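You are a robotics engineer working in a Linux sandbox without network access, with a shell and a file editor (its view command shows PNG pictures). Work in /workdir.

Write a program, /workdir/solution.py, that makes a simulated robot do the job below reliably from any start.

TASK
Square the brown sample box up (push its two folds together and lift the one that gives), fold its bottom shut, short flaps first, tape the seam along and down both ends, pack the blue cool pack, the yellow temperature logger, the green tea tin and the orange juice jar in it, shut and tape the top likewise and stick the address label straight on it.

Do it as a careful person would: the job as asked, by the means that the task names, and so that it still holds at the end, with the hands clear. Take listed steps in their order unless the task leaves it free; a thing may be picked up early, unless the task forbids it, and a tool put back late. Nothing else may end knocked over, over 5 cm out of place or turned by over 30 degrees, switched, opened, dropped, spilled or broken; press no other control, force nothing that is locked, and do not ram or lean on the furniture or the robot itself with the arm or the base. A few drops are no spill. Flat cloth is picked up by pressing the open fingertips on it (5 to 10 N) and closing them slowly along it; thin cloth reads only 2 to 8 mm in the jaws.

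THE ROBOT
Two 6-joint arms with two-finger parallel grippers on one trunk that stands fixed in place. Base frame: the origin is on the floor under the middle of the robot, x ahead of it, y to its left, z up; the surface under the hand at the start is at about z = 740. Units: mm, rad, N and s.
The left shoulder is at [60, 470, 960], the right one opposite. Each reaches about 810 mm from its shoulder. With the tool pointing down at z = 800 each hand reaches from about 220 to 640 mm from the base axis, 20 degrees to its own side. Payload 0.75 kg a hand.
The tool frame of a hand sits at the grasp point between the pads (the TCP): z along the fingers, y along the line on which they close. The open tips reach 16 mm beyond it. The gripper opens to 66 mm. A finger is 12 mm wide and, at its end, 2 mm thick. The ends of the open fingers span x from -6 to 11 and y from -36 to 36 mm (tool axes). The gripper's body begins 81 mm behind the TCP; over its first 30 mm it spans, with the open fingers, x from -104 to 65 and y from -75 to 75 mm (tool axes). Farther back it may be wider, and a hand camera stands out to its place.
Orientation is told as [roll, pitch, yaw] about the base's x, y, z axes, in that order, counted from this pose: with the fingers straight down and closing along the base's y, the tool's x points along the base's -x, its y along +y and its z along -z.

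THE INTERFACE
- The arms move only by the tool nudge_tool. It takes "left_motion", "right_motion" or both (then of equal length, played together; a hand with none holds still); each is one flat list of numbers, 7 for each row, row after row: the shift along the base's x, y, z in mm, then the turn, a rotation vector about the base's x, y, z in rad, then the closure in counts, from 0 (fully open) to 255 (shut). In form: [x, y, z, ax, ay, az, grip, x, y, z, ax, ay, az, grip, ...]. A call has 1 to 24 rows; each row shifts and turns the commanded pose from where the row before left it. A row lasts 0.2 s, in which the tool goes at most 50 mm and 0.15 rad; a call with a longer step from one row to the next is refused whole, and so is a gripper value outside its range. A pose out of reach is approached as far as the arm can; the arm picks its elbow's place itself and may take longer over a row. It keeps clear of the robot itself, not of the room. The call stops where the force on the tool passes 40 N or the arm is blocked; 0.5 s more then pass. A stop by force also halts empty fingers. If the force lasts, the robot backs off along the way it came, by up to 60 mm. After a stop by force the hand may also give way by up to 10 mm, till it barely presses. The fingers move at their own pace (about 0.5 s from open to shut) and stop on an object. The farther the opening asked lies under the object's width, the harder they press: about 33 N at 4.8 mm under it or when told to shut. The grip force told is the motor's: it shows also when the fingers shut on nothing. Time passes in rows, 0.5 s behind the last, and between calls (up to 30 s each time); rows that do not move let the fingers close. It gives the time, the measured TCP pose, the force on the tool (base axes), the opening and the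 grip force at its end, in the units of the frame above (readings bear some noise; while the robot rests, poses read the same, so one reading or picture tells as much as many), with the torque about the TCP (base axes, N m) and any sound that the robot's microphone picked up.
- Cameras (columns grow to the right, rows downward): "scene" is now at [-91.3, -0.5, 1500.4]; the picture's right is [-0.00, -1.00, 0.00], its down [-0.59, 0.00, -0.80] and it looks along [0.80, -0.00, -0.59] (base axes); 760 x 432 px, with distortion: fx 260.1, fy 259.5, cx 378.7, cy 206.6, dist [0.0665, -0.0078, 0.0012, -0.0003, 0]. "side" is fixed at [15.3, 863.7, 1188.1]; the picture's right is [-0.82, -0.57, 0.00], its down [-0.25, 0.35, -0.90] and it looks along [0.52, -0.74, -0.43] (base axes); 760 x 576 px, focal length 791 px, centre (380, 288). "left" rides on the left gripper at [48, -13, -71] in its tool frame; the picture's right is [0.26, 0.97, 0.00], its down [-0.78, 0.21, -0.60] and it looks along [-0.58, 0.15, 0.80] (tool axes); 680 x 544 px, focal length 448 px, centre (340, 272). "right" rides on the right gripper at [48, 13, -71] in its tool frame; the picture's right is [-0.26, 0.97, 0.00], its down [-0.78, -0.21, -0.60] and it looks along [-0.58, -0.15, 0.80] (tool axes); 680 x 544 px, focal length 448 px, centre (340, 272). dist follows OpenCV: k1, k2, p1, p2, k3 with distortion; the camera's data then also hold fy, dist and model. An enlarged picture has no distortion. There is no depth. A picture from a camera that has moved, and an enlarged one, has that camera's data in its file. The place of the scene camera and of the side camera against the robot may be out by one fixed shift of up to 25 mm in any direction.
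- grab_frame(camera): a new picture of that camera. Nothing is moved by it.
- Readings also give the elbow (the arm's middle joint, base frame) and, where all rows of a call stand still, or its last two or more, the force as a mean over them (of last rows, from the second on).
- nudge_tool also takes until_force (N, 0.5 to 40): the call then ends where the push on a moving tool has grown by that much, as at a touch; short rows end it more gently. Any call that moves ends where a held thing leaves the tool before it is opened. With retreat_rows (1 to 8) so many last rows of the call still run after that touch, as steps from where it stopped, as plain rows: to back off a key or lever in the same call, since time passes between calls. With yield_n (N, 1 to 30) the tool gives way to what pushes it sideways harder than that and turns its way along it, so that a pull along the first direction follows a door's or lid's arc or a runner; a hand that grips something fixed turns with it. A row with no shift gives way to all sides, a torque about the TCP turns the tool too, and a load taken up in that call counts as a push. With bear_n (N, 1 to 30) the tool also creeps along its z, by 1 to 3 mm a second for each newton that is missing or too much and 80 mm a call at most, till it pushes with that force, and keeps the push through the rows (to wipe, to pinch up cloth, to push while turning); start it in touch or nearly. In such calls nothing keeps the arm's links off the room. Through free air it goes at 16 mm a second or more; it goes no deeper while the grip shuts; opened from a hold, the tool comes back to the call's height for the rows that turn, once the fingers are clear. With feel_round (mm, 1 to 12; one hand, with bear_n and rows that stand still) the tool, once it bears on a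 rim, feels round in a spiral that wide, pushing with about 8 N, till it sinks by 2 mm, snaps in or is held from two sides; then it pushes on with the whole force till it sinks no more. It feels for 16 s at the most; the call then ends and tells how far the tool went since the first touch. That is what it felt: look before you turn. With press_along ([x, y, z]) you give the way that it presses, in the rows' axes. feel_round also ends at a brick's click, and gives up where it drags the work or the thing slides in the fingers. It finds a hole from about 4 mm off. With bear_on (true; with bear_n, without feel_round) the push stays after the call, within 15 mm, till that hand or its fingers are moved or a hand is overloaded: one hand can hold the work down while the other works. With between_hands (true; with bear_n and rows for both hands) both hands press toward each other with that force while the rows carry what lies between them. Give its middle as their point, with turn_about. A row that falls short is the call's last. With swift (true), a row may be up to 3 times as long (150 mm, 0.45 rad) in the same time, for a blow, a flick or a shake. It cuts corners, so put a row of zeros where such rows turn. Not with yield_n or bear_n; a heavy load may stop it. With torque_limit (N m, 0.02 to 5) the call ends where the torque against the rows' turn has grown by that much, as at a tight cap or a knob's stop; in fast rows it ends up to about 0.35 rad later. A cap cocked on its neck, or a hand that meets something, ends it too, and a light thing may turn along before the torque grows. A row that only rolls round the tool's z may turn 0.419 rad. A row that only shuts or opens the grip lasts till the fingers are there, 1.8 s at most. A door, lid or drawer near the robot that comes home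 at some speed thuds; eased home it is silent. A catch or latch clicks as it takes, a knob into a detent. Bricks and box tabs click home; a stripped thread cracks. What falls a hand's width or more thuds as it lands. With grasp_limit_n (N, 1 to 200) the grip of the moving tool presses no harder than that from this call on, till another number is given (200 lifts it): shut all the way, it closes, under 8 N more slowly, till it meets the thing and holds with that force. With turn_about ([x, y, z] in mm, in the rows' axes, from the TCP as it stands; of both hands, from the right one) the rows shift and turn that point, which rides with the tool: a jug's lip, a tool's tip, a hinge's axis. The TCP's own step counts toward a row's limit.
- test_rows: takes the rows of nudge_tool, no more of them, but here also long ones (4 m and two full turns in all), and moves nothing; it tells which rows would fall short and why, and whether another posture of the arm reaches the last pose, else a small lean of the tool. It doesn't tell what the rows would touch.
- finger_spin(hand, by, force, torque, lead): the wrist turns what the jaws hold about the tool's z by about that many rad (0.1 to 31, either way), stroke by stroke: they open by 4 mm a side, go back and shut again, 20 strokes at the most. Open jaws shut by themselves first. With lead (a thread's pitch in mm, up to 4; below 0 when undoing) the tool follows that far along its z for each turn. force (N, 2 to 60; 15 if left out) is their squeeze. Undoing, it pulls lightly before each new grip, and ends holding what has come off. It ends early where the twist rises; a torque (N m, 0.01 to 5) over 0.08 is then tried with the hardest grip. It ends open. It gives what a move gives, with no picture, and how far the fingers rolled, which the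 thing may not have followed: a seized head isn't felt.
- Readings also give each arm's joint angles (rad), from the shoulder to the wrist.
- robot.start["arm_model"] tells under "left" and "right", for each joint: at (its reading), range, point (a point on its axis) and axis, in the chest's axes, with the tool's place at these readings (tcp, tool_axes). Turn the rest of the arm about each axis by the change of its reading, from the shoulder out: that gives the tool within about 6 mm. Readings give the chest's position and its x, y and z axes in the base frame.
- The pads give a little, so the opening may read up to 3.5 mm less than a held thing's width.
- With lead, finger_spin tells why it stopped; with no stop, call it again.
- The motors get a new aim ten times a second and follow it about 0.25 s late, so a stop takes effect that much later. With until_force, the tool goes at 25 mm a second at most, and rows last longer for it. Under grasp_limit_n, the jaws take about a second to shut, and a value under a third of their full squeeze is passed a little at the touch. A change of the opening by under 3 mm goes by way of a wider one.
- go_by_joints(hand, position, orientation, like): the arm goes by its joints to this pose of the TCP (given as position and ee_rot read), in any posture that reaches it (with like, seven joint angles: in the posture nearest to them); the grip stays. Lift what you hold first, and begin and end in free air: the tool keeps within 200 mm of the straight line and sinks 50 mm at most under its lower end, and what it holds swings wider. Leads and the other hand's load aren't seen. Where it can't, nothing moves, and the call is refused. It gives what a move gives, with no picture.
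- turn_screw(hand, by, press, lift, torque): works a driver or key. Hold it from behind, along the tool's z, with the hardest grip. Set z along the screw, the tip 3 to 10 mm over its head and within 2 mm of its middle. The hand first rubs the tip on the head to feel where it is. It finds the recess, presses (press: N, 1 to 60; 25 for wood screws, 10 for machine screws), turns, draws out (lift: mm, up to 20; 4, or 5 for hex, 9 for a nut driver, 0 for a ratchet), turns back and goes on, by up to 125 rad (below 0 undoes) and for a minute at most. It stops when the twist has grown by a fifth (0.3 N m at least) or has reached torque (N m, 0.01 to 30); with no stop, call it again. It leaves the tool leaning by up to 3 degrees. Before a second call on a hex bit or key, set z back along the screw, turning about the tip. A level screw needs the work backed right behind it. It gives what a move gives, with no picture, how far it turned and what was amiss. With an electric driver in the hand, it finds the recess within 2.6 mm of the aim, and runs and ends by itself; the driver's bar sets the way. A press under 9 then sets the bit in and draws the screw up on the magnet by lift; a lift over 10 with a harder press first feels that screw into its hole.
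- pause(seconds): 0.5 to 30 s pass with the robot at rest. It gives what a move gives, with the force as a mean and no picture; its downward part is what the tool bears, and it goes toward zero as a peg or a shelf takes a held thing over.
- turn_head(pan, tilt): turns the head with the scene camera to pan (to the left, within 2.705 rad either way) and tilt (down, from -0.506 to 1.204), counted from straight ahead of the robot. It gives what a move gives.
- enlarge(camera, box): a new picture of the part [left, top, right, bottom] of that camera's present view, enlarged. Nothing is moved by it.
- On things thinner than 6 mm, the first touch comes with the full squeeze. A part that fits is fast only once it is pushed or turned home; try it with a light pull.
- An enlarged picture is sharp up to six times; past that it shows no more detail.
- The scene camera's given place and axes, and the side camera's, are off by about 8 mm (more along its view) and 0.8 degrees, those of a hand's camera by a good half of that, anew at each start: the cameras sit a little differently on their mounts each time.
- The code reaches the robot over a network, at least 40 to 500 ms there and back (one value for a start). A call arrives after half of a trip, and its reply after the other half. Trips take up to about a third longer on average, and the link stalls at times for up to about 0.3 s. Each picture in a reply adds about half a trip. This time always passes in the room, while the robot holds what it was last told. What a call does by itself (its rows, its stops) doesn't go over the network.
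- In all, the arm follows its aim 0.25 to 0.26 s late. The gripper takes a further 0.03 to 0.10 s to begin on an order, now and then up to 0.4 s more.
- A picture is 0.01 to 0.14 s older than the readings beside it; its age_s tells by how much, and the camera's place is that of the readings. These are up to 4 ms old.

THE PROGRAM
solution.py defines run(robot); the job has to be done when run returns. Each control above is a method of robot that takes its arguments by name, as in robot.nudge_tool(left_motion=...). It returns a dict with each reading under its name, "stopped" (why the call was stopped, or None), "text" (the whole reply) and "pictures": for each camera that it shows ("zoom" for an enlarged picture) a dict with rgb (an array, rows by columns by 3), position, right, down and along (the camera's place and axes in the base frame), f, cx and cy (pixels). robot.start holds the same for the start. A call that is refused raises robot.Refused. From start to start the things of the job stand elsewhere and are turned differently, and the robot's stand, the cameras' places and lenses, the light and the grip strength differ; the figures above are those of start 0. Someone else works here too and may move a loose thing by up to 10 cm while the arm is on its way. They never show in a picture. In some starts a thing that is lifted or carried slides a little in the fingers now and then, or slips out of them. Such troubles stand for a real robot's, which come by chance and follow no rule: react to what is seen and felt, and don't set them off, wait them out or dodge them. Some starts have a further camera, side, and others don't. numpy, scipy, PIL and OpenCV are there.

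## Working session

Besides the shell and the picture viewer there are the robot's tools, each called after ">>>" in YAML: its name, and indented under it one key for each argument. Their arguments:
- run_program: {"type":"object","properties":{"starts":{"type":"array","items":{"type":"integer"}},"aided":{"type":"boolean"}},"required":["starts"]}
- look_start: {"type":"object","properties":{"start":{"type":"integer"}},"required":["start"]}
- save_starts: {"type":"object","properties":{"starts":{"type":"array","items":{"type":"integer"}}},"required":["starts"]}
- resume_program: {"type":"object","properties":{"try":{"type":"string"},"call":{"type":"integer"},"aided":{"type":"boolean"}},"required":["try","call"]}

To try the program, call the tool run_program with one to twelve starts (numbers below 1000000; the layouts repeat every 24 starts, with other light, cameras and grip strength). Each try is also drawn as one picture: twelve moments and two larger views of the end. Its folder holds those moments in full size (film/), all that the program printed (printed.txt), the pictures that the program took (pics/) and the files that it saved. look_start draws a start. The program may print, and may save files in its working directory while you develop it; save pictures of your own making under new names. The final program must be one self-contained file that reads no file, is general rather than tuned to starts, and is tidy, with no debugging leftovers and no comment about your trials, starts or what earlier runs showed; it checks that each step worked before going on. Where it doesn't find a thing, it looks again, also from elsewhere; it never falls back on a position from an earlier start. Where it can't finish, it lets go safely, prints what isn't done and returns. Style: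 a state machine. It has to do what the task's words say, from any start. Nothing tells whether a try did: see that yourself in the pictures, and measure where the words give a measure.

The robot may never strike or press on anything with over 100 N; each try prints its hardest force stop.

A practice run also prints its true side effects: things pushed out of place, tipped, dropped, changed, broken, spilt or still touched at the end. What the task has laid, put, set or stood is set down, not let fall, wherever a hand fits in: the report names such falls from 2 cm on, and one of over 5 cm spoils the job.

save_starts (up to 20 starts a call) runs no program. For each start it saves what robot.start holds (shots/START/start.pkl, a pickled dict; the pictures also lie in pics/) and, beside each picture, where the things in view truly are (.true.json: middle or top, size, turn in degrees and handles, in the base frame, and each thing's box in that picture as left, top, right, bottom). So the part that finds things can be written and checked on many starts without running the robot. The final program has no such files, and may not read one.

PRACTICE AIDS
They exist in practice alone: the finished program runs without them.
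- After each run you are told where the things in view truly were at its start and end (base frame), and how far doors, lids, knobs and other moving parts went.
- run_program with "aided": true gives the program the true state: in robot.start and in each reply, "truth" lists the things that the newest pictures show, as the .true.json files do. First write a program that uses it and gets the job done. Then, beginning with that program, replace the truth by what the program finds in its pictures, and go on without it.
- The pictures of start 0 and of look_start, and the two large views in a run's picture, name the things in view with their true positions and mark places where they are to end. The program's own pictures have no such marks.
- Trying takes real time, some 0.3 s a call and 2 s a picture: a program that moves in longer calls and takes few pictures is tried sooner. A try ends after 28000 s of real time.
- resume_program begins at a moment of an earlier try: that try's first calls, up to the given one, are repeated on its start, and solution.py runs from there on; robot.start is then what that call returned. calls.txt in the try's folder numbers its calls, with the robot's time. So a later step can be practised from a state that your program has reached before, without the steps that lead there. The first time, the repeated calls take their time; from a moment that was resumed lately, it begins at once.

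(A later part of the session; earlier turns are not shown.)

```bash
cd /workdir && sed -n 660,965p src/60_job.py
```

```text
        height = self.roll_on((OFF_END + 5, 12, slope - 10), (0, -1), -13, free=True)[1]
        self.roll((OFF_END - 1, height, slope - 10), speed=30)
        force, hold = 7, 14
        if box.stage == "bottom":       # the empty box slides easily, and a roller that has met the wall already pushes
            force, hold = np.interp(right.trail() @ box.top[:3, 0], (2, 9), (7, 4.7)), 17
        rig.press({right: -force * box.top[:3, 0], left: 3 * box.top[:3, 0] - hold * Z})
        self.roll((OFF_END - 5, height - 30, slope), push=(-force, 0), speed=40)
        self.roll((OFF_END - 3, height - 30, 58), push=(-4, 0))
        self.roll((OFF_END + 25, -25, 58), (175, 60, 65), (150, 100, 75), speed=70)
        left.push = np.zeros(3)
        rig.move({left: shift(0, 40, 90) @ left.goal})
        return "return_gun"

    def return_gun(self):
        """Puts the gun back, and sees whether it lies as it did."""
        gun = self.gun
        if self.held:
            self.put_back()
        self.hands_away()
        self.box.shape[1:3] = 70
        self.see(self.box)
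        if gun.astray and self.tries() % 5:
            self.see(gun)
            gun.astray = not gun.is_home()
            if gun.astray:
                return "topple_gun" if gun.shape[0] % 180 else "fetch_gun"
        return "check_tape"

    def topple_gun(self):
        """Tips the gun that stands on edge over on its plate, with a rising stroke against the top of its roll."""
        gun, right = self.gun, self.right
        top = place(gun.frame @ gun.seat(gun.shape), ROLL) + 32 * Z
        outward = unit((top - right.shoulder) * (1, 1, 0))
        path = [tips(pose(top), gun.frame[:3, 1:3] @ way, outward - 2 * Z, np.cross(Z, outward))
                for way in ((-65, 80), (-65, -19), (25, 26), (15, 80))]
        right.opening = 0
        self.swing({right: path})
        self.follow({right: path}, 1, speed=50)
        return "return_gun"

    def fetch_gun(self):
        """Lifts the gun by its tail till it hangs, whichever side was up, and lays it down over its nose in its place."""
        gun, right = self.gun, self.right
        grip = tail_grip(180 - gun.shape[0])
        self.pick(right, gun, [gun.seat(gun.shape)], [grip, grip @ HALF_TURN], 22, 50, lambda T: [right.within_reach(raised(T, 380))])
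        rolled = inverse(grip) @ self.held.grip
        self.held.grip = tail_grip(70 if gun.shape[0] else 100) @ rolled
        self.lift(GUN_WEIGHT, [GUN_NOSE])
        way = [gun.home @ turn(Y, dip, 195 * X) @ tail_grip(180 - 1.55 * dip) @ rolled for dip in range(0, 71, 14)]
        gun.shape = vec(0)
        self.lower_home(way + [right.within_reach(raised(way[-1], 100))])
        return "return_gun"

    def taped_along(self):
        """Sees at which places the seam on top, and then the near end wall, are taped."""
        view = self.close_up(self.box.points())
        return (tape_contrast(view, self.box.top, range(-110, 111, 20)) > 0.15,
                tape_contrast(view, self.box.end_wall(0), (12, 31, 50)) > 0.15)

    def check_tape(self):
        """The tape is to run all along the seam and well down both ends."""
        box = self.box
        if self.taped_along()[0].mean() < 0.5:
            raise Trouble("the seam is not taped")
        box.shape[:], box.play[:] = 90, 0
        self.see(box)
        seam, near = self.taped_along()
        eyes = place(box.top, [(-270, 130, 100), (-230, 150, 100), (-260, 70, 120)])
        far = tape_contrast(self.look_from(self.right, eyes, place(box.end_wall(180), 25 * X)), box.end_wall(180), (12, 31, 50)) > 0.15
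        self.hands_away()
        depth = 3 if self.tries("tape") == 1 else 2
        if not all([*seam, *near[:depth], *far[:depth]]):
            raise Trouble("the tape has gaps")
        self.to_do.pop(0)
        return "turn_over" if box.stage == "bottom" else "take_label"

    def turn_over(self):
        self.bring_box()
        self.carry(turning_over, self.station())
        return "check_turned"

    def check_turned(self):
        self.hands_away()
        self.see(self.box)
        if self.taped_along()[0].mean() > 0.7:
            return "turn_over"
        self.box.stage, self.box.shape, self.box.play = "top", vec(90, 0, 0, 0, 0), vec(4, 5, 5, 5, 5)
        self.see(self.box)
        return "spread_flaps"

    def spread_flaps(self):
        """Bends the long flaps outward to let the hand in."""
        box = self.box
        self.bring_box(60)
        self.left.opening = self.right.opening = 0
        paths = self.approach(lambda sign: [raised(inside_long_flap(box.centre, sign, 10), 70)]
                              + [inside_long_flap(box.centre, sign, angle) for angle in range(10, -81, -10)])
        self.follow(paths, 1, 2, free=True)
        self.follow(paths, 2, speed=60)
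        self.rig.move({arm: path[:2:-1] + path[:1] for arm, path in paths.items()}, speed=90)
        box.shape[1:3], box.play[1:3] = -30, 20
        self.hands_away()
        self.see(box)
        return "pack" if box.stage == "top" and self.packed < len(self.goods) else "fold_short_flaps"

    def pack(self):
        box, left = self.box, self.left
        thing, (across, height, yaw, *how, width, weight) = self.goods[self.packed], PACKING[self.packed]

        def spot(over=0.0, spread=1.0):
            return box.centre @ shift(across * spread, 0, FLOOR + height + over) @ turn(Z, yaw)

        def sinks(over, spread):
            self.rig.move({left: spot(over, spread) @ grip}, speed=50)
            return left.now[2, 3] < left.goal[2, 3] + 8

        if left.ease([spot(over) @ item_grip(*how) for over in (130, -5)])[0] < 0.1:
            self.bring_box(15)
            self.hands_away()
        self.pick(left, thing, [turn(Z, angle) for angle in range(0, 360, thing.period)], [item_grip(*how)], width, OPENING)
        self.lift(weight)
        grip = self.held.grip
        self.approach(lambda sign: [shift(0, 70, 0) @ spot(195 - height) @ grip, spot() @ grip], [left])
        above = spot(75, 0.85) @ grip
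        self.rig.move({left: [shift(0, 15, 55) @ above, above]}, free=True)
        self.rig.settle(left)
        for spread in (1, 1.08, 1.16):
            self.rig.move({left: [raised(left.goal, max(spot(55)[2, 3] - (left.goal @ inverse(grip))[2, 3], 0)), spot(55, spread) @ grip]}, speed=50)
            if sinks(28, spread) and sinks(10, spread):
                break
        else:
            raise Trouble("the %s does not go down into the box" % thing.name)
        self.set_down(spot(0, spread) @ grip)
        self.rig.move({left: [shift(0, 15, 100) @ left.goal, shift(0, 70, 180) @ left.goal]})
        return "check_packed"

    def check_packed(self):
        thing, centre = self.goods[self.packed], self.box.centre
        self.left.opening = OPENING
        views = (self.look_from(self.left, place(centre, [(x, y, 300) for y in (30, 70)]), place(centre, (x, 0, FLOOR))) for x in (0, -50, 50))
        if not any(areas_in_box(view, centre)[self.packed] > 300 for view in views):
            self.mislay(thing)
            raise Trouble("the %s is not in the box" % thing.name)
        self.loose = [other for other in self.loose if other is not thing]
        self.packed += 1
        self.to_do.pop(0)
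        return "pack" if self.packed < len(self.goods) else "fold_short_flaps"

    def set_upright(self):
        """Stands a vessel up that has fallen over. One that cannot be gripped from its top is first laid another way round."""
        def merit(frame):
            poses = [frame @ grip for grip in [held.grip] + ([] if from_top else grips[:1])]
            return min(self.handiness(left, thing, [raised(T, 110), T @ shift(0, 0, -40), T]) for T in poses)

        left, thing, (*_, width, weight) = self.left, self.goods[self.packed], PACKING[self.packed]
        self.see(thing)
        if len(thing.stances()) > 1:
            views = self.close_up(thing.points()), self.look_from(left, thing.frame[:3, 3] + [(0, 70, 290), (-80, 70, 280)], thing.frame[:3, 3])
            self.accept(thing, thing.spot(*(self.masked(view, thing) for view in views)))
            self.hands_away()
        if not thing.shape.any():
            return "pack"
        grips = [shift(4, 0, 0) @ item_grip(28, lean) @ turn(Z, roll)
                 for lean, roll in ((38, 180), (53, 0), (85, 0), (85, 180), (120, 0), (135, 180))]
        thing.way_home = None
        self.pick(left, thing, [thing.seat(thing.shape)], grips, width, OPENING)
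        self.lift(weight)
        held, from_top = self.held, self.held.grip[2, 2] < -0.4
        homes = [other.home for other in self.goods if other.way_home]
        home = max((on_table(*T[:2, 3], yaw) @ (np.eye(4) if from_top else thing.seat(thing.shape))
                    for T in homes for yaw in range(0, 360, 30)), key=merit)
        thing.way_home, thing.shape = [home, *straight_up(home)], thing.shape * (not from_top)
        self.put_back()
        thing.way_home = None
        self.hands_away()
        return "set_upright"

    def label_spot(self, height=0.0):
        """Where the label is aimed: it lands a little short and turned."""
        return self.box.centre @ LABEL_PLACE @ shift(2, 6, height) @ turn(Z, 2)

    def on_label(self, x, y, height):
        return tips(self.label_spot() @ shift(x, y, height) @ turn(Z, 20), (0, 0, 0), (0, -cos(52), -sin(52)), X)

    def take_label(self):
        label = self.label
        if heading(self.box.frame[:, 0]) > 57:          # the right wrist would be straight over the box
            self.carry(shifting, on_table(*self.box.frame[:2, 3], 46))
            self.hands_away()
        self.pick(self.right, label, [np.eye(4)], [label_grip(bearing) for bearing in (45, 60, 75, 90)], 4, 44,
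                  then=[self.label_spot(over - LABEL_HEIGHT) for over in (110, 0)])
        self.rig.move({self.right: [label.frame @ shift(-back, 0, up) @ self.held.grip for back, up in ((15, 15), (30, 130))]}, speed=50)
        return "lay_label"

    def label_askew(self):
        """How far the hanging label has turned in the fingers, as the left hand's camera sees it."""
        hand, grip = self.right.now, self.held.grip
        guess = hand @ turn(X, 35, TIP) @ inverse(grip) @ turn(Y, 12, grip[:3, 3])
        agreement, frame, _ = self.label.fit([self.rig.hand_view(self.left)], guess, (16, 12, 6, 6, 10, 15), (24, 16, 10, 6, 4))
        slant = np.interp(heading(grip[:, 2]), (45, 60, 90), (13, 11, 0))       # of its short sides, when it hangs from a corner
        askew = wrap(heading(frame[:, 1]) - heading((hand @ inverse(grip))[:, 1])) - slant
        return askew if agreement > 0.7 and 3 < abs(askew) < 25 else 0.0

    def lay_label(self):
        """Lowers the label on the box, pins it with the left hand and draws the right fingers out."""
        rig, left, right = self.rig, self.left, self.right
        grip = shift(0, 0, -LABEL_HEIGHT) @ self.held.grip
        left.opening = 50
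        self.approach(lambda sign: [self.on_label(-70, 85, 115), self.on_label(20, 5, 0)] if sign > 0
                      else [self.label_spot(over) @ grip for over in (110, 0)])
        if self.glance(self.label):
            raise Slip("the label has stayed on its feeder")
        rig.move({right: self.label_spot(100) @ grip}, free=True)
        grip = turn(Z, -0.75 * self.label_askew(), grip[:3, 3]) @ grip
        rig.move({right: self.label_spot(90) @ grip}, free=True)
        rig.settle(right)
        self.unload()
        rig.move({right: self.label_spot(4) @ grip}, speed=40)
        rig.move({left: [self.on_label(20, 5, 30), self.on_label(20, 5, 4)]}, speed=70)
        rig.press({left: -10 * Z})
        rig.jaws({right: 10}, 5)
        rig.move({right: pose(-55 * unit(right.goal[:3, 2] * (1, 1, 0))) @ right.goal}, speed=30)
        rig.move({right: raised(right.goal, 90)})
        self.swing({right: rest_pose(right)})
        for x, y in ((-20, -22), (-20, 22), (20, 22), (20, -22)):
            self.press_next(self.on_label(x, y, 4), 7)
        left.push = np.zeros(3)
        rig.move({left: raised(left.goal, 80)})
        return "check_label"

    def check_label(self):
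        if self.held:
            return "lay_label"
        self.hands_away()
        self.see(self.box)
        guess = self.box.centre @ LABEL_PLACE @ shift(0, 0, -LABEL_HEIGHT)
        agreement, frame, _ = self.label.fit([self.close_up(self.box.points(), 0)], guess, reaches=(30, 16, 8, 4))
        if agreement < 0.5:
            self.mislay(self.label)
            raise Trouble("the label is not on the box")
        if abs(heading((inverse(guess) @ frame)[:, 0])) < 8:
            self.to_do.pop(0)
        return "finish"

    def finish(self):
        if self.to_do:
            self.let_go()
        if self.held:
            self.attempt(self.lay_down)
            self.let_go()
        if self.gun.astray and not (self.attempt(self.glance, self.gun) and self.gun.is_home()):
            self.to_do.append("put the tape gun back in its place")
        print("Not done: " + ", ".join(self.to_do) if self.to_do else "The parcel is done.")
        return "done"

    def ease_off(self, arm):
        """Takes a hand off what it touches and up."""
        away = -2 * arm.push
        if self.held and self.held.arm is arm and self.held.thing is self.gun:
            away = 15 * unit((arm.goal - self.box.frame)[:3, 3] * (1, 1, 0))
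        if not (self.held and self.held.arm is arm):
            arm.opening = min(arm.width + 10, OPENING)
        back, arm.push = pose(away) @ arm.goal, np.zeros(3)
        self.rig.move({arm: [back, arm.within_reach(raised(back, np.clip(1040 - back[2, 3], 70, 170)))]}, speed=70)

    def let_go(self):
        """Eases the hands off, puts back what is held, save the sticky label, and takes the hands out of the way."""
        for arm in self.arms[::-1]:
            self.attempt(self.ease_off, arm)
        if self.held and self.held.thing is not self.label:
            self.attempt(self.put_back)
        if not self.held:
            self.attempt(self.hands_away)

    def attempt(self, action, *arguments):
        """Gives what the action gives, or None if it runs into trouble."""
        try:
            return action(*arguments)
        except (Trouble, ValueError, LookupError, cv2.error) as trouble:
            print("Trouble in %s: %s" % (action.__name__, trouble))
            if isinstance(trouble, Slip) and self.held:
                self.mislay(self.held.thing)
                self.unload()
            return None

    def tries(self, state=None):
        """How often a state, by default the present one, has been entered for the present step of the job."""
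        return self.visits[state or self.state, len(self.to_do)]

    def advance(self):
        """Runs the present state and goes on to the next."""
        self.visits[self.state, len(self.to_do)] += 1
        if self.tries() > MOST_TRIES[self.state]:
            self.state = "finish"
        following = self.attempt(getattr(self, self.state))
        if following is None:
            self.let_go()
        self.state = following or FALLBACK.get(self.state, self.state)


def run(robot):
    job = Job(robot)
    while job.state != "done":
        job.advance()
```

```bash
cd /workdir && cat src/10_geometry.py src/20_arm.py
```

```text
"""Makes up the brown sample box, packs it, tapes it shut and labels it.

Lengths are in mm, angles in degrees unless they belong to joints, poses are 4 x 4 matrices.
"""
import itertools
from collections import Counter, defaultdict
from contextlib import suppress

import cv2
import numpy as np
from scipy import ndimage
from scipy.optimize import least_squares
from scipy.spatial.distance import cdist
from scipy.spatial.transform import Rotation

# ---------------------------------------------------------------- geometry

X, Y, Z = np.eye(3)
TABLE = 740.0


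class Trouble(Exception):
    """A step did not go as it should."""


class Slip(Trouble):
    """What a hand held has left it."""


def vec(*values):
    return np.array(values, float)


def unit(v):
    return np.asarray(v, float) / np.linalg.norm(v)


def pose(position=(0, 0, 0), axes=np.eye(3)):
    T = np.eye(4)
    T[:3, :3], T[:3, 3] = axes, position
    return T


def shift(x, y, z):
    return pose((x, y, z))


def spin(rotvec):
    return cv2.Rodrigues(np.asarray(rotvec, float))[0]


def rotvec_of(axes):
    return Rotation.from_matrix(axes).as_rotvec()


def turn(axis, degrees, about=(0, 0, 0)):
    R = spin(unit(axis) * np.radians(degrees))
    return pose(np.asarray(about) - R @ about, R)


def twist(six):
    """The pose given by a shift and a rotation vector in degrees."""
    return pose(six[:3], spin(np.radians(six[3:6])))


def inverse(T):
    return pose(-T[:3, :3].T @ T[:3, 3], T[:3, :3].T)


def place(T, points):
    return np.asarray(points, float) @ T[:3, :3].T + T[:3, 3]


def step(A, B):
    """The shift and the rotation vector (rad), in base axes, that lead from A to B."""
    return np.r_[B[:3, 3] - A[:3, 3], rotvec_of(B[:3, :3] @ A[:3, :3].T)]


def stepped(A, six):
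    return pose(A[:3, 3] + six[:3], spin(six[3:]) @ A[:3, :3])


def aim(position, along, closing):
    """The tool pose with the fingers pointing `along` and the tool's y nearest to `closing`."""
    z = unit(along)
    x = unit(np.cross(closing, z))
    return pose(position, np.column_stack([x, np.cross(z, x), z]))


def on_table(x, y, yaw, height=0.0):
    return shift(x, y, TABLE + height) @ turn(Z, yaw)


def heading(v):
    return np.degrees(np.arctan2(v[1], v[0]))


def wrap(degrees, period=360.0):
    return (degrees + period / 2) % period - period / 2


def sin(degrees):
    return np.sin(np.radians(degrees))


def cos(degrees):
    return np.cos(np.radians(degrees))


def between(A, B, count):
    """So many poses on the straight way from A to B, the last being B."""
    return [stepped(A, step(A, B) * (i + 1) / count) for i in range(count)]


def finely(path):
    return path[:1] + [T for A, B in zip(path, path[1:]) for T in between(A, B, 4)]


class Block:
    """A cuboid about the origin of a frame."""

    def __init__(self, frame, half):
        self.frame, self.half = frame, np.asarray(half, float)

    def distance(self, points):
        beyond = np.abs(place(inverse(self.frame), points)) - self.half
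        return np.linalg.norm(np.maximum(beyond, 0), axis=-1) + np.minimum(beyond.max(-1), 0)

    def corners(self):
        return place(self.frame, self.half * list(itertools.product((-1, 1), repeat=3)))


DOWN = turn(Y, 180)
HALF_TURN = turn(Z, 180)
# ---------------------------------------------------------------- the arms

SHOULDER = vec(60, -470, 960)
UPPER_ARM, UPPER_ARM_BEND, FOREARM, HAND = 305.85, 0.196, 300.0, 199.8
JOINT_LOW = vec(-3.0, -1.75, 0.42, -3.0, -1.75, -3.0)
JOINT_HIGH = vec(3.0, 1.19, 3.0, 3.0, 2.12, 3.0)
DEAD_BAND = np.radians([0.17, 1.12, 0.4, 0.18, 0.25, 0.25])
DROOP = np.radians([0.3, 0.22, 0.16, 0.4, 0.4, 2.0])            # rad per N m of the arm's own weight
SOFTNESS = np.radians([0.36, 0.5, 0.19, 0.7, 0.32, 4.2])        # rad per N m of a load
SWEEP = vec(500, 500, 400, 200, 220, 100)                       # mm that the hand goes for one rad
SHORTFALL = vec(0.01, 0.015, 0.1, 0.06, 0.04, 0.2)              # by so much a joint may fall short at its end
WRIST_BEND = 0.22                                               # rows do not lead a straighter wrist well
OPENING = 66.0
TIP = vec(4, 0, 16)                                             # middle of the fingertips, tool axes
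HAND_BALLS = np.array([(x, s * y, z, radius) for s in (1, -1) for x, y, z, radius in (
    (4, 30, 6, 10), (8, 40, -20, 18), (10, 45, -52, 24), (0, 50, -100, 30), (52, 6, -78, 15), (-82, 6, -102, 27),
    (0, 8, -135, 38), (0, 8, -195, 40))], float)
CLUTTER = Block(on_table(0, 0, 0), (2000, 2000, 78))             # all that lies about on the table
BASE_PLATE = Block(shift(0, 0, 740), (190, 2000, 100))
SURROUNDINGS = [CLUTTER, BASE_PLATE, Block(shift(-130, 0, 1200), (90, 90, 600))]


def about_z(a):
    return np.array([[np.cos(a), -np.sin(a), 0], [np.sin(a), np.cos(a), 0], [0, 0, 1]])


def about_y(a):
    return np.array([[np.cos(a), 0, np.sin(a)], [0, 1, 0], [-np.sin(a), 0, np.cos(a)]])


def room(track):
    """How far (rad) the joints stay from their ends along a track; below zero it is out of reach."""
    return min((track - JOINT_LOW).min(), (JOINT_HIGH - track).min())


def wrist_turn(a, b):
    """If the wrist straightens between two postures: those just before and after, alike in all other joints."""
    if a[4] * b[4] >= 0:
        return ()
    straight = a + (b - a) * a[4] / (a[4] - b[4])
    return [straight + np.copysign(WRIST_BEND, q[4]) * np.eye(6)[4] for q in (a, b)]


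def gap(balls, others):
    return (cdist(balls[:, :3], others[:, :3]) - balls[:, 3:] - others[:, 3]).min()


class Arm:
    """One arm: its kinematics, how its readings are off, and how its soft joints trail a command."""

    def __init__(self, side, start):
        self.side = side
        self.sign = 1 if side == "left" else -1
        self.mirror = np.diag([1.0, -self.sign, 1.0, 1.0])
        self.shoulder = place(self.mirror, SHOULDER)
        self.offsets = np.zeros(6)
        self.stand = np.eye(4)
        self.load, self.load_balls = (0.0, np.zeros(3)), np.zeros((0, 4))
        self.push, self.pushing, self.push_point = np.zeros(3), np.zeros(3), TIP
        self.read(start)
        self.told_mount = inverse(self.told) @ camera_pose(start["pictures"][side])
        self.mount = self.told_mount
        self.opening = min(self.width, OPENING)
        self.aim_joints = self.joints
        self.lead = np.zeros(6)
        self.bias = np.zeros(6)
        self.command = self.command_for(self.joints, self.lead)

    def read(self, reply):
        side = self.side
        axes = Rotation.from_euler("xyz", reply[side + "_ee_rot"]).as_matrix()
        self.told = pose(reply[side + "_position"], axes) @ DOWN
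        self.joints = np.delete(np.array(reply[side + "_joint angles"], float), 2)
        self.width = reply[side + "_grip_width"]
        self.force = np.array(reply[side + "_contact_force"], float)

    def set_errors(self, errors):
        """Joint offsets (6), the shoulder's shift and tilt (5), the camera's seat (6)."""
        self.offsets = np.radians(errors[:6])
        self.stand = pose(self.shoulder) @ twist(np.r_[errors[6:11], 0]) @ pose(-self.shoulder)
        self.mount = self.told_mount @ twist(errors[11:17])

    @staticmethod
    def links(q):
        """Elbow, wrist, joint axes and tool axes of a right arm."""
        waist = about_z(q[0])
        fore = waist @ about_y(q[1] + q[2])
        rolled = fore @ about_z(q[3])
        tool = rolled @ about_y(q[4]) @ about_z(q[5])
        elbow = SHOULDER + UPPER_ARM * (waist @ about_y(q[1] + UPPER_ARM_BEND))[:, 2]
        axes = np.array([Z, waist[:, 1], waist[:, 1], fore[:, 2], rolled[:, 1], tool[:, 2]])
        return elbow, elbow + FOREARM * fore[:, 2], axes, tool

    def ideal_pose(self, q):
        _, wrist, _, tool = self.links(q)
        return self.mirror @ pose(wrist + HAND * tool[:, 2], tool) @ self.mirror

    def ideal_joints(self, T, near=None):
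        """Of the wrist's two postures this takes the one nearest to `near`, else the one bent forward."""
        T = self.mirror @ T @ self.mirror
        wrist = T[:3, 3] - HAND * T[:3, 2] - SHOULDER
        bend = np.arccos(np.clip((wrist @ wrist - UPPER_ARM ** 2 - FOREARM ** 2) / (2 * UPPER_ARM * FOREARM), -1, 1))
        waist = np.arctan2(wrist[1], wrist[0])
        lean = (np.arctan2(np.hypot(*wrist[:2]), wrist[2])
                - np.arctan2(FOREARM * np.sin(bend), UPPER_ARM + FOREARM * np.cos(bend)))
        W = (about_z(waist) @ about_y(lean + bend)).T @ T[:3, :3]
        postures = [vec(waist, lean - UPPER_ARM_BEND, bend + UPPER_ARM_BEND, np.arctan2(s * W[1, 2], s * W[0, 2]),
                        s * np.arccos(np.clip(W[2, 2], -1, 1)), np.arctan2(s * W[2, 1], -s * W[2, 0])) for s in (1, -1)]
        return postures[near is not None and int(np.cos(postures[0][3] - near[3]) < 0)]

    def pose_at(self, q):
        return self.stand @ self.ideal_pose(q + self.offsets)

    def joints_for(self, T, near=None):
        return self.ideal_joints(inverse(self.stand) @ T, near) - self.offsets

    def track(self, poses, near):
        """The joints along a path that sets out from the posture `near`."""
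        return np.unwrap(list(itertools.accumulate(poses, lambda q, T: self.joints_for(T, q), initial=near)), axis=0)[1:]

    def reach(self, poses, near):
        """The same within the joints' ranges."""
        track = self.track(poses, near)
        reached = np.clip(track, JOINT_LOW - 0.02, JOINT_HIGH + 0.02)
        if (np.abs(track - reached) > SHORTFALL).any():
            raise Trouble("the %s arm does not reach" % self.side)
        return reached

    def postures(self, T):
        q = self.joints_for(T)
        return q, self.joints_for(T, q + np.pi)

    def ease(self, path):
        """How well the arm can follow a path (below zero: not at all), and the posture to begin it in."""
        poses, rated = finely(path), []
        for q in self.postures(path[0]):
            track = self.track(poses, q)
            score = min(room(track), np.abs(track[:, 4]).min() / 1.5, 0.3)
            rated.append((score * (1 - 0.04 * np.abs(q - self.aim_joints).sum()) if score > 0 else score, q))
        return max(rated, key=lambda pair: pair[0])

    def within_reach(self, T):
        """The same pose, drawn toward the shoulder if it lies too far out."""
        out = place(T, -HAND * Z) - self.shoulder
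        return pose(-unit(out) * max(np.linalg.norm(out) - 580, 0)) @ T

    def balls(self, q):
        """Balls (x, y, z, radius) that cover the hand, its load and the forearm."""
        elbow, wrist, _, _ = self.links(q)
        hand = np.vstack([HAND_BALLS, self.load_balls])
        return np.column_stack([np.vstack([place(self.pose_at(q), hand[:, :3]), place(self.mirror, np.linspace(wrist, elbow, 6))]),
                                np.r_[hand[:, 3], [32] * 6]])

    def fingers(self):
        """The corners of each finger, in the tool's axes."""
        sections = (((-1.5, 9), (0, 2), 16), ((-12, 32), (0, 22), -45))
        return [[(x, s * (self.width / 2 + y), z) for xs, ys, z in sections for x in xs for y in ys] for s in (1, -1)]

    def corrected(self, told, joints):
        return self.pose_at(joints) @ inverse(self.ideal_pose(joints)) @ told

    @property
    def now(self):
        return self.corrected(self.told, self.joints)

    @property
    def goal(self):
        return self.pose_at(self.aim_joints)

    def trail(self):
        """How far the fingertips are from where they were sent."""
        return place(self.now, TIP) - place(self.goal, TIP)

    def sag(self, q):
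        """How far the joints give under the arm's weight, its load and what it pushes with."""
        elbow, wrist, axes, tool = self.links(q)
        pivots = np.array([SHOULDER, SHOULDER, elbow, wrist, wrist, wrist])
        hand = pose(wrist + HAND * tool[:, 2], tool) @ self.mirror

        def torque(force, at, joints=6):
            return (np.cross(at - pivots, force) * axes).sum(1) * (np.arange(6) < joints) / 1000

        own = (torque(-7.8 * Z, 0.35 * SHOULDER + 0.65 * elbow, 2) + torque(-6.9 * Z, (elbow + wrist) / 2, 3)
               + torque(-6.4 * Z, wrist + tool @ vec(-12, 0, 70)))
        weight, centre = self.load
        return DROOP * own + SOFTNESS * (torque(-weight * Z, place(hand, centre))
                                         + torque(-place(self.mirror, self.pushing), place(hand, self.push_point)))

    def command_for(self, q, lead):
        """The command that brings the joints to q in spite of their friction and their load."""
        T = self.ideal_pose(q)
        T = stepped(T, step(self.ideal_pose(q + self.sag(q) - lead), T))
        return pose(T[:3, 3] + self.bias[:3], T[:3, :3] @ spin(self.bias[3:]))

    def learn_bias(self, gain):
        """Takes up what the arm, at rest in free air, is off its aim."""
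        miss = step(self.told, self.ideal_pose(self.aim_joints))
        self.bias += gain * np.r_[miss[:3], self.told[:3, :3].T @ miss[3:]]
        self.lead_by(gain * (self.aim_joints - self.ideal_joints(self.told, self.aim_joints)))

    def lead_by(self, change):
        """Joints that are to move are sent ahead by what their friction holds back."""
        self.lead = np.clip(self.lead + 6 * change, -DEAD_BAND, DEAD_BAND)

    def row_to(self, q):
        self.lead_by(q - self.aim_joints)
        self.aim_joints = q
        self.pushing = self.pushing + (self.push - self.pushing) / max(1.0, np.linalg.norm(self.push - self.pushing) / 4)
        row = step(self.command, self.command_for(q, self.lead))
        row /= max(1.0, np.linalg.norm(row[:3]) / 49.5, np.linalg.norm(row[3:]) / 0.149)
        self.command = stepped(self.command, row)
        return [*map(float, row), float(np.clip(255 * (1 - self.opening / OPENING), 0, 255))]

    def restart(self):
        """After a stop the command lies where the arm stands."""
        self.aim_joints, self.lead = self.joints, np.zeros(6)
        self.push = self.pushing = np.zeros(3)
        self.command = self.command_for(self.joints, self.lead)


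class Rig:
    """The robot: moves the arms along true poses and takes pictures with true camera poses."""

    def __init__(self, robot):
        self.robot = robot
        self.left, self.right = Arm("left", robot.start), Arm("right", robot.start)
        self.arms = (self.left, self.right)
        self.head = robot.start["pictures"]["scene"]
        self.head_error = np.eye(4)
        self.obstacles = []
        self.gains = {}

    def call(self, name, **arguments):
        try:
            reply = getattr(self.robot, name)(**arguments)
        except self.robot.Refused as refusal:
            raise Trouble("the robot refused: %s" % refusal) from None
        if "left_position" in reply:
            for arm in self.arms:
                arm.read(reply)
        return reply

    def play(self, tracks, free, **options):
        """Plays a list of joint angles for each arm, one to a row."""
        count = max(map(len, tracks.values()))
        size = -(-count // -(-count // 24))
        for first in range(0, count, size):
            rows = {arm.side + "_motion": [number for i in range(first, min(first + size, count))
                                           for number in arm.row_to(track[min(i, len(track) - 1)])]
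                    for arm, track in tracks.items()}
            reply = self.call("nudge_tool", **rows, **options)
            if reply["stopped"] or "out of reach" in reply["text"]:
                for arm in self.arms if reply["stopped"] else tracks:
                    arm.restart()
                reason = reply["stopped"] or "a pose was out of reach"
                raise Slip(reason) if "left the tool" in reason else Trouble(reason)
            if free:
                for arm in tracks:
                    arm.learn_bias(0.6)
        for arm in tracks:
            arm.aim_joints = arm.joints_for(arm.goal, arm.joints)

    def move(self, paths, speed=120.0, rate=35.0, free=False, rest=1, **options):
        """Moves in straight lines through poses; `paths` maps each arm to a pose or a list of poses.

        With `free` nothing is touched on the way, so that what an arm is off can be corrected.
        """
        paths = {arm: [arm.goal] + (path if isinstance(path, list) else [path]) for arm, path in paths.items()}
        legs = max(map(len, paths.values())) - 1
        paths = {arm: path + path[-1:] * (legs + 1 - len(path)) for arm, path in paths.items()}
        steps = {arm: [step(a, b) for a, b in zip(path, path[1:])] for arm, path in paths.items()}
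        seconds = [max(max(np.linalg.norm(s[i][:3]) / speed, np.degrees(np.linalg.norm(s[i][3:])) / rate, 1e-3)
                       for s in steps.values()) for i in range(legs)]
        seconds = [np.ceil(s / 0.2) * 0.2 if s > 0.15 else s for s in seconds]
        ends = np.r_[0, np.cumsum(seconds)]
        marks = np.interp(np.linspace(0, ends[-1], int(np.ceil(ends[-1] / 0.2 - 1e-6)) + 1)[1:], ends, range(legs + 1))
        tracks = {}
        for arm, path in paths.items():
            poses = [stepped(path[i], steps[arm][i] * (mark - i))
                     for mark, i in zip(marks, np.minimum(marks.astype(int), legs - 1))]
            tracks[arm] = arm.reach(poses + poses[-1:] * rest, arm.aim_joints)
        self.play(tracks, free, **options)

    def route(self, arm, goal, others):
        """Postures, one to a row, that lead to the posture `goal` clear of the scene and of the balls `others`."""
        def clearance(q):
            balls = arm.balls(q)
            return min(gap(balls, others), *((block.distance(balls[:, :3]) - balls[:, 3]).min()
                                             for block in SURROUNDINGS + self.obstacles))

        def fine(corners):
            corners = corners[:1] + [q for a, b in zip(corners, corners[1:]) for q in (*wrist_turn(a, b), b)]
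            return np.vstack([np.linspace(a, b, 2 + int(np.abs((b - a) * SWEEP).max() / 20)) for a, b in zip(corners, corners[1:])])

        def worst(postures):
            gone = np.r_[0, np.cumsum(np.abs(np.diff(postures, axis=0) * SWEEP).max(1))]
            wanted = np.minimum(20, np.minimum(ends[0] + 0.1 * gone, ends[1] + 0.1 * (gone[-1] - gone)) - 4)
            return min(clearance(q) - least for q, least in zip(postures, wanted))

        def paced(postures):
            poses = [arm.ideal_pose(q) for q in postures]
            rows = np.cumsum([0] + [max(np.linalg.norm(s[:3]) / 42, np.linalg.norm(s[3:]) / 0.135, np.abs(d).max() / 0.2, 1e-3)
                                    for s, d in zip(map(step, poses, poses[1:]), np.diff(postures, axis=0))])
            marks = np.linspace(0, rows[-1], int(np.ceil(rows[-1])) + 1)[1:]
            return np.column_stack([np.interp(marks, rows, joint) for joint in postures.T])

        start, dice = arm.aim_joints, np.random.default_rng(0)
        ends = clearance(start), clearance(goal)
        detours = [[]]
        for size in np.linspace(0.15, 1, 30):
            away = np.r_[dice.uniform((-0.7, -0.9, -0.5), (0.2, -0.2, 0.5)), dice.uniform(-0.4, 0.4, 3) * (1, 0, 1)] * size
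            detours += [[(start + goal) / 2 + away], [start + away, goal + away]]
        for vias in detours:
            corners = [start, *(np.clip(q, JOINT_LOW, JOINT_HIGH) for q in vias), goal]
            if worst(fine(corners)) >= 0:
                return [q for a, b in zip(corners, corners[1:]) for q in (*paced(fine([a, b])), b, b)][:-1]
        raise Trouble("the %s arm finds no free way" % arm.side)

    def swing(self, goals):
        """Goes by the joints through free air. A goal is a pose, or a path: the arm gets ready to follow it."""
        tracks = {}
        for arm, goal in goals.items():
            path, q = (goal, arm.ease(goal)[1]) if isinstance(goal, list) else ([goal], arm.joints_for(goal))
            q = arm.reach(finely(path), q)[0]
            other = self.left if arm is self.right else self.right
            track = self.route(arm, q, other.balls(tracks[other][-1] if tracks else other.aim_joints))
            flips = q[4] * arm.aim_joints[4] < 0
            if tracks and (flips or gap(np.vstack([*map(arm.balls, track)]), np.vstack([*map(other.balls, tracks[other])])) < 30):
                self.play(tracks, True)
                tracks = {}
            tracks[arm] = self.straighten_through(arm, track) if flips else track
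        self.play(tracks, True)

    def straighten_through(self, arm, track):
        """Follows a track past the place where the wrist is straight, which rows cannot pass; gives the rest."""
        before, after = max(map(wrist_turn, [arm.aim_joints] + track, track), key=len)
        bent = [np.r_[q[:4], np.copysign(max(abs(q[4]), WRIST_BEND), q[4]), q[5]] for q in track]
        self.play({arm: [q for q in bent if q[4] * before[4] > 0] + [before]}, False)
        arm.aim_joints, arm.lead, arm.bias = after, np.zeros(6), np.zeros(6)
        arm.command = arm.command_for(arm.aim_joints, arm.lead)
        reply = self.call("go_by_joints", hand=arm.side, position=arm.command[:3, 3].tolist(),
                          orientation=Rotation.from_matrix((arm.command @ DOWN)[:3, :3]).as_euler("xyz").tolist(),
                          like=np.insert(arm.aim_joints, 2, 0.0).tolist())
        if reply["stopped"] or np.abs(arm.joints - arm.aim_joints).max() > 0.8:
            arm.restart()
            raise Trouble("the %s wrist did not turn over" % arm.side)
        return [q for q in bent if q[4] * after[4] > 0] + track[-1:]

    def settle(self, *arms, within=1.5):
        """Corrects arms that stand in free air till they are at their goals."""
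        for _ in range(4):
            misses = {arm: step(arm.now, arm.goal) for arm in arms}
            off = [arm for arm, miss in misses.items()
                   if np.linalg.norm(miss[:3]) > within or np.linalg.norm(miss[3:]) > within / 150]
            if not off:
                return
            self.play({arm: [arm.aim_joints] * 2 for arm in off}, True)

    def jaws(self, openings, rows=4, **options):
        for arm, opening in openings.items():
            arm.opening = opening
        self.play({arm: [arm.aim_joints] * rows for arm in openings}, False, **options)

    def press(self, forces):
        """Makes arms push with these forces (N) where they stand, till told otherwise."""
        for arm, force in forces.items():
            arm.push = np.asarray(force, float)
        rows = 2 + int(max(np.linalg.norm(arm.push - arm.pushing) for arm in forces) / 4)
        self.play({arm: [arm.aim_joints] * rows for arm in forces}, False)

    def develop(self, camera, picture):
        if camera not in self.gains:
            self.gains[camera] = white_balance(picture["rgb"])
        return View(picture, self.gains[camera])

    def hand_view(self, arm):
        view = self.develop(arm.side, self.call("grab_frame", camera=arm.side)["pictures"][arm.side])
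        view.joints, view.told = arm.joints, view.pose @ inverse(arm.told_mount)
        view.pose = arm.corrected(view.told, view.joints) @ arm.mount
        view.hidden = finger_mask(arm, view, 10) > 0
        return view

    def face_table(self):
        self.call("turn_head", pan=0.0, tilt=0.9)
        self.head = self.call("grab_frame", camera="scene")["pictures"]["scene"]

    def head_view(self, points):
        """An enlarged picture from the head that shows all these points."""
        whole = View(self.head)
        pixels = whole.project(points)
        size = vec(*whole.rgb.shape[1::-1])
        half = size / 2 * min(1.0, (np.ptp(pixels, axis=0) / size).max() * 1.06)
        middle = np.clip((pixels.min(0) + pixels.max(0)) / 2, half, size - half)
        box = [int(round(v)) for v in (*(middle - half), *(middle + half))]
        view = self.develop("scene", self.call("enlarge", camera="scene", box=box)["pictures"]["zoom"])
        view.told = view.pose
        view.pose = self.head_error @ view.told
        view.hidden = robot_mask(self.arms, view) > 0
        return view
```

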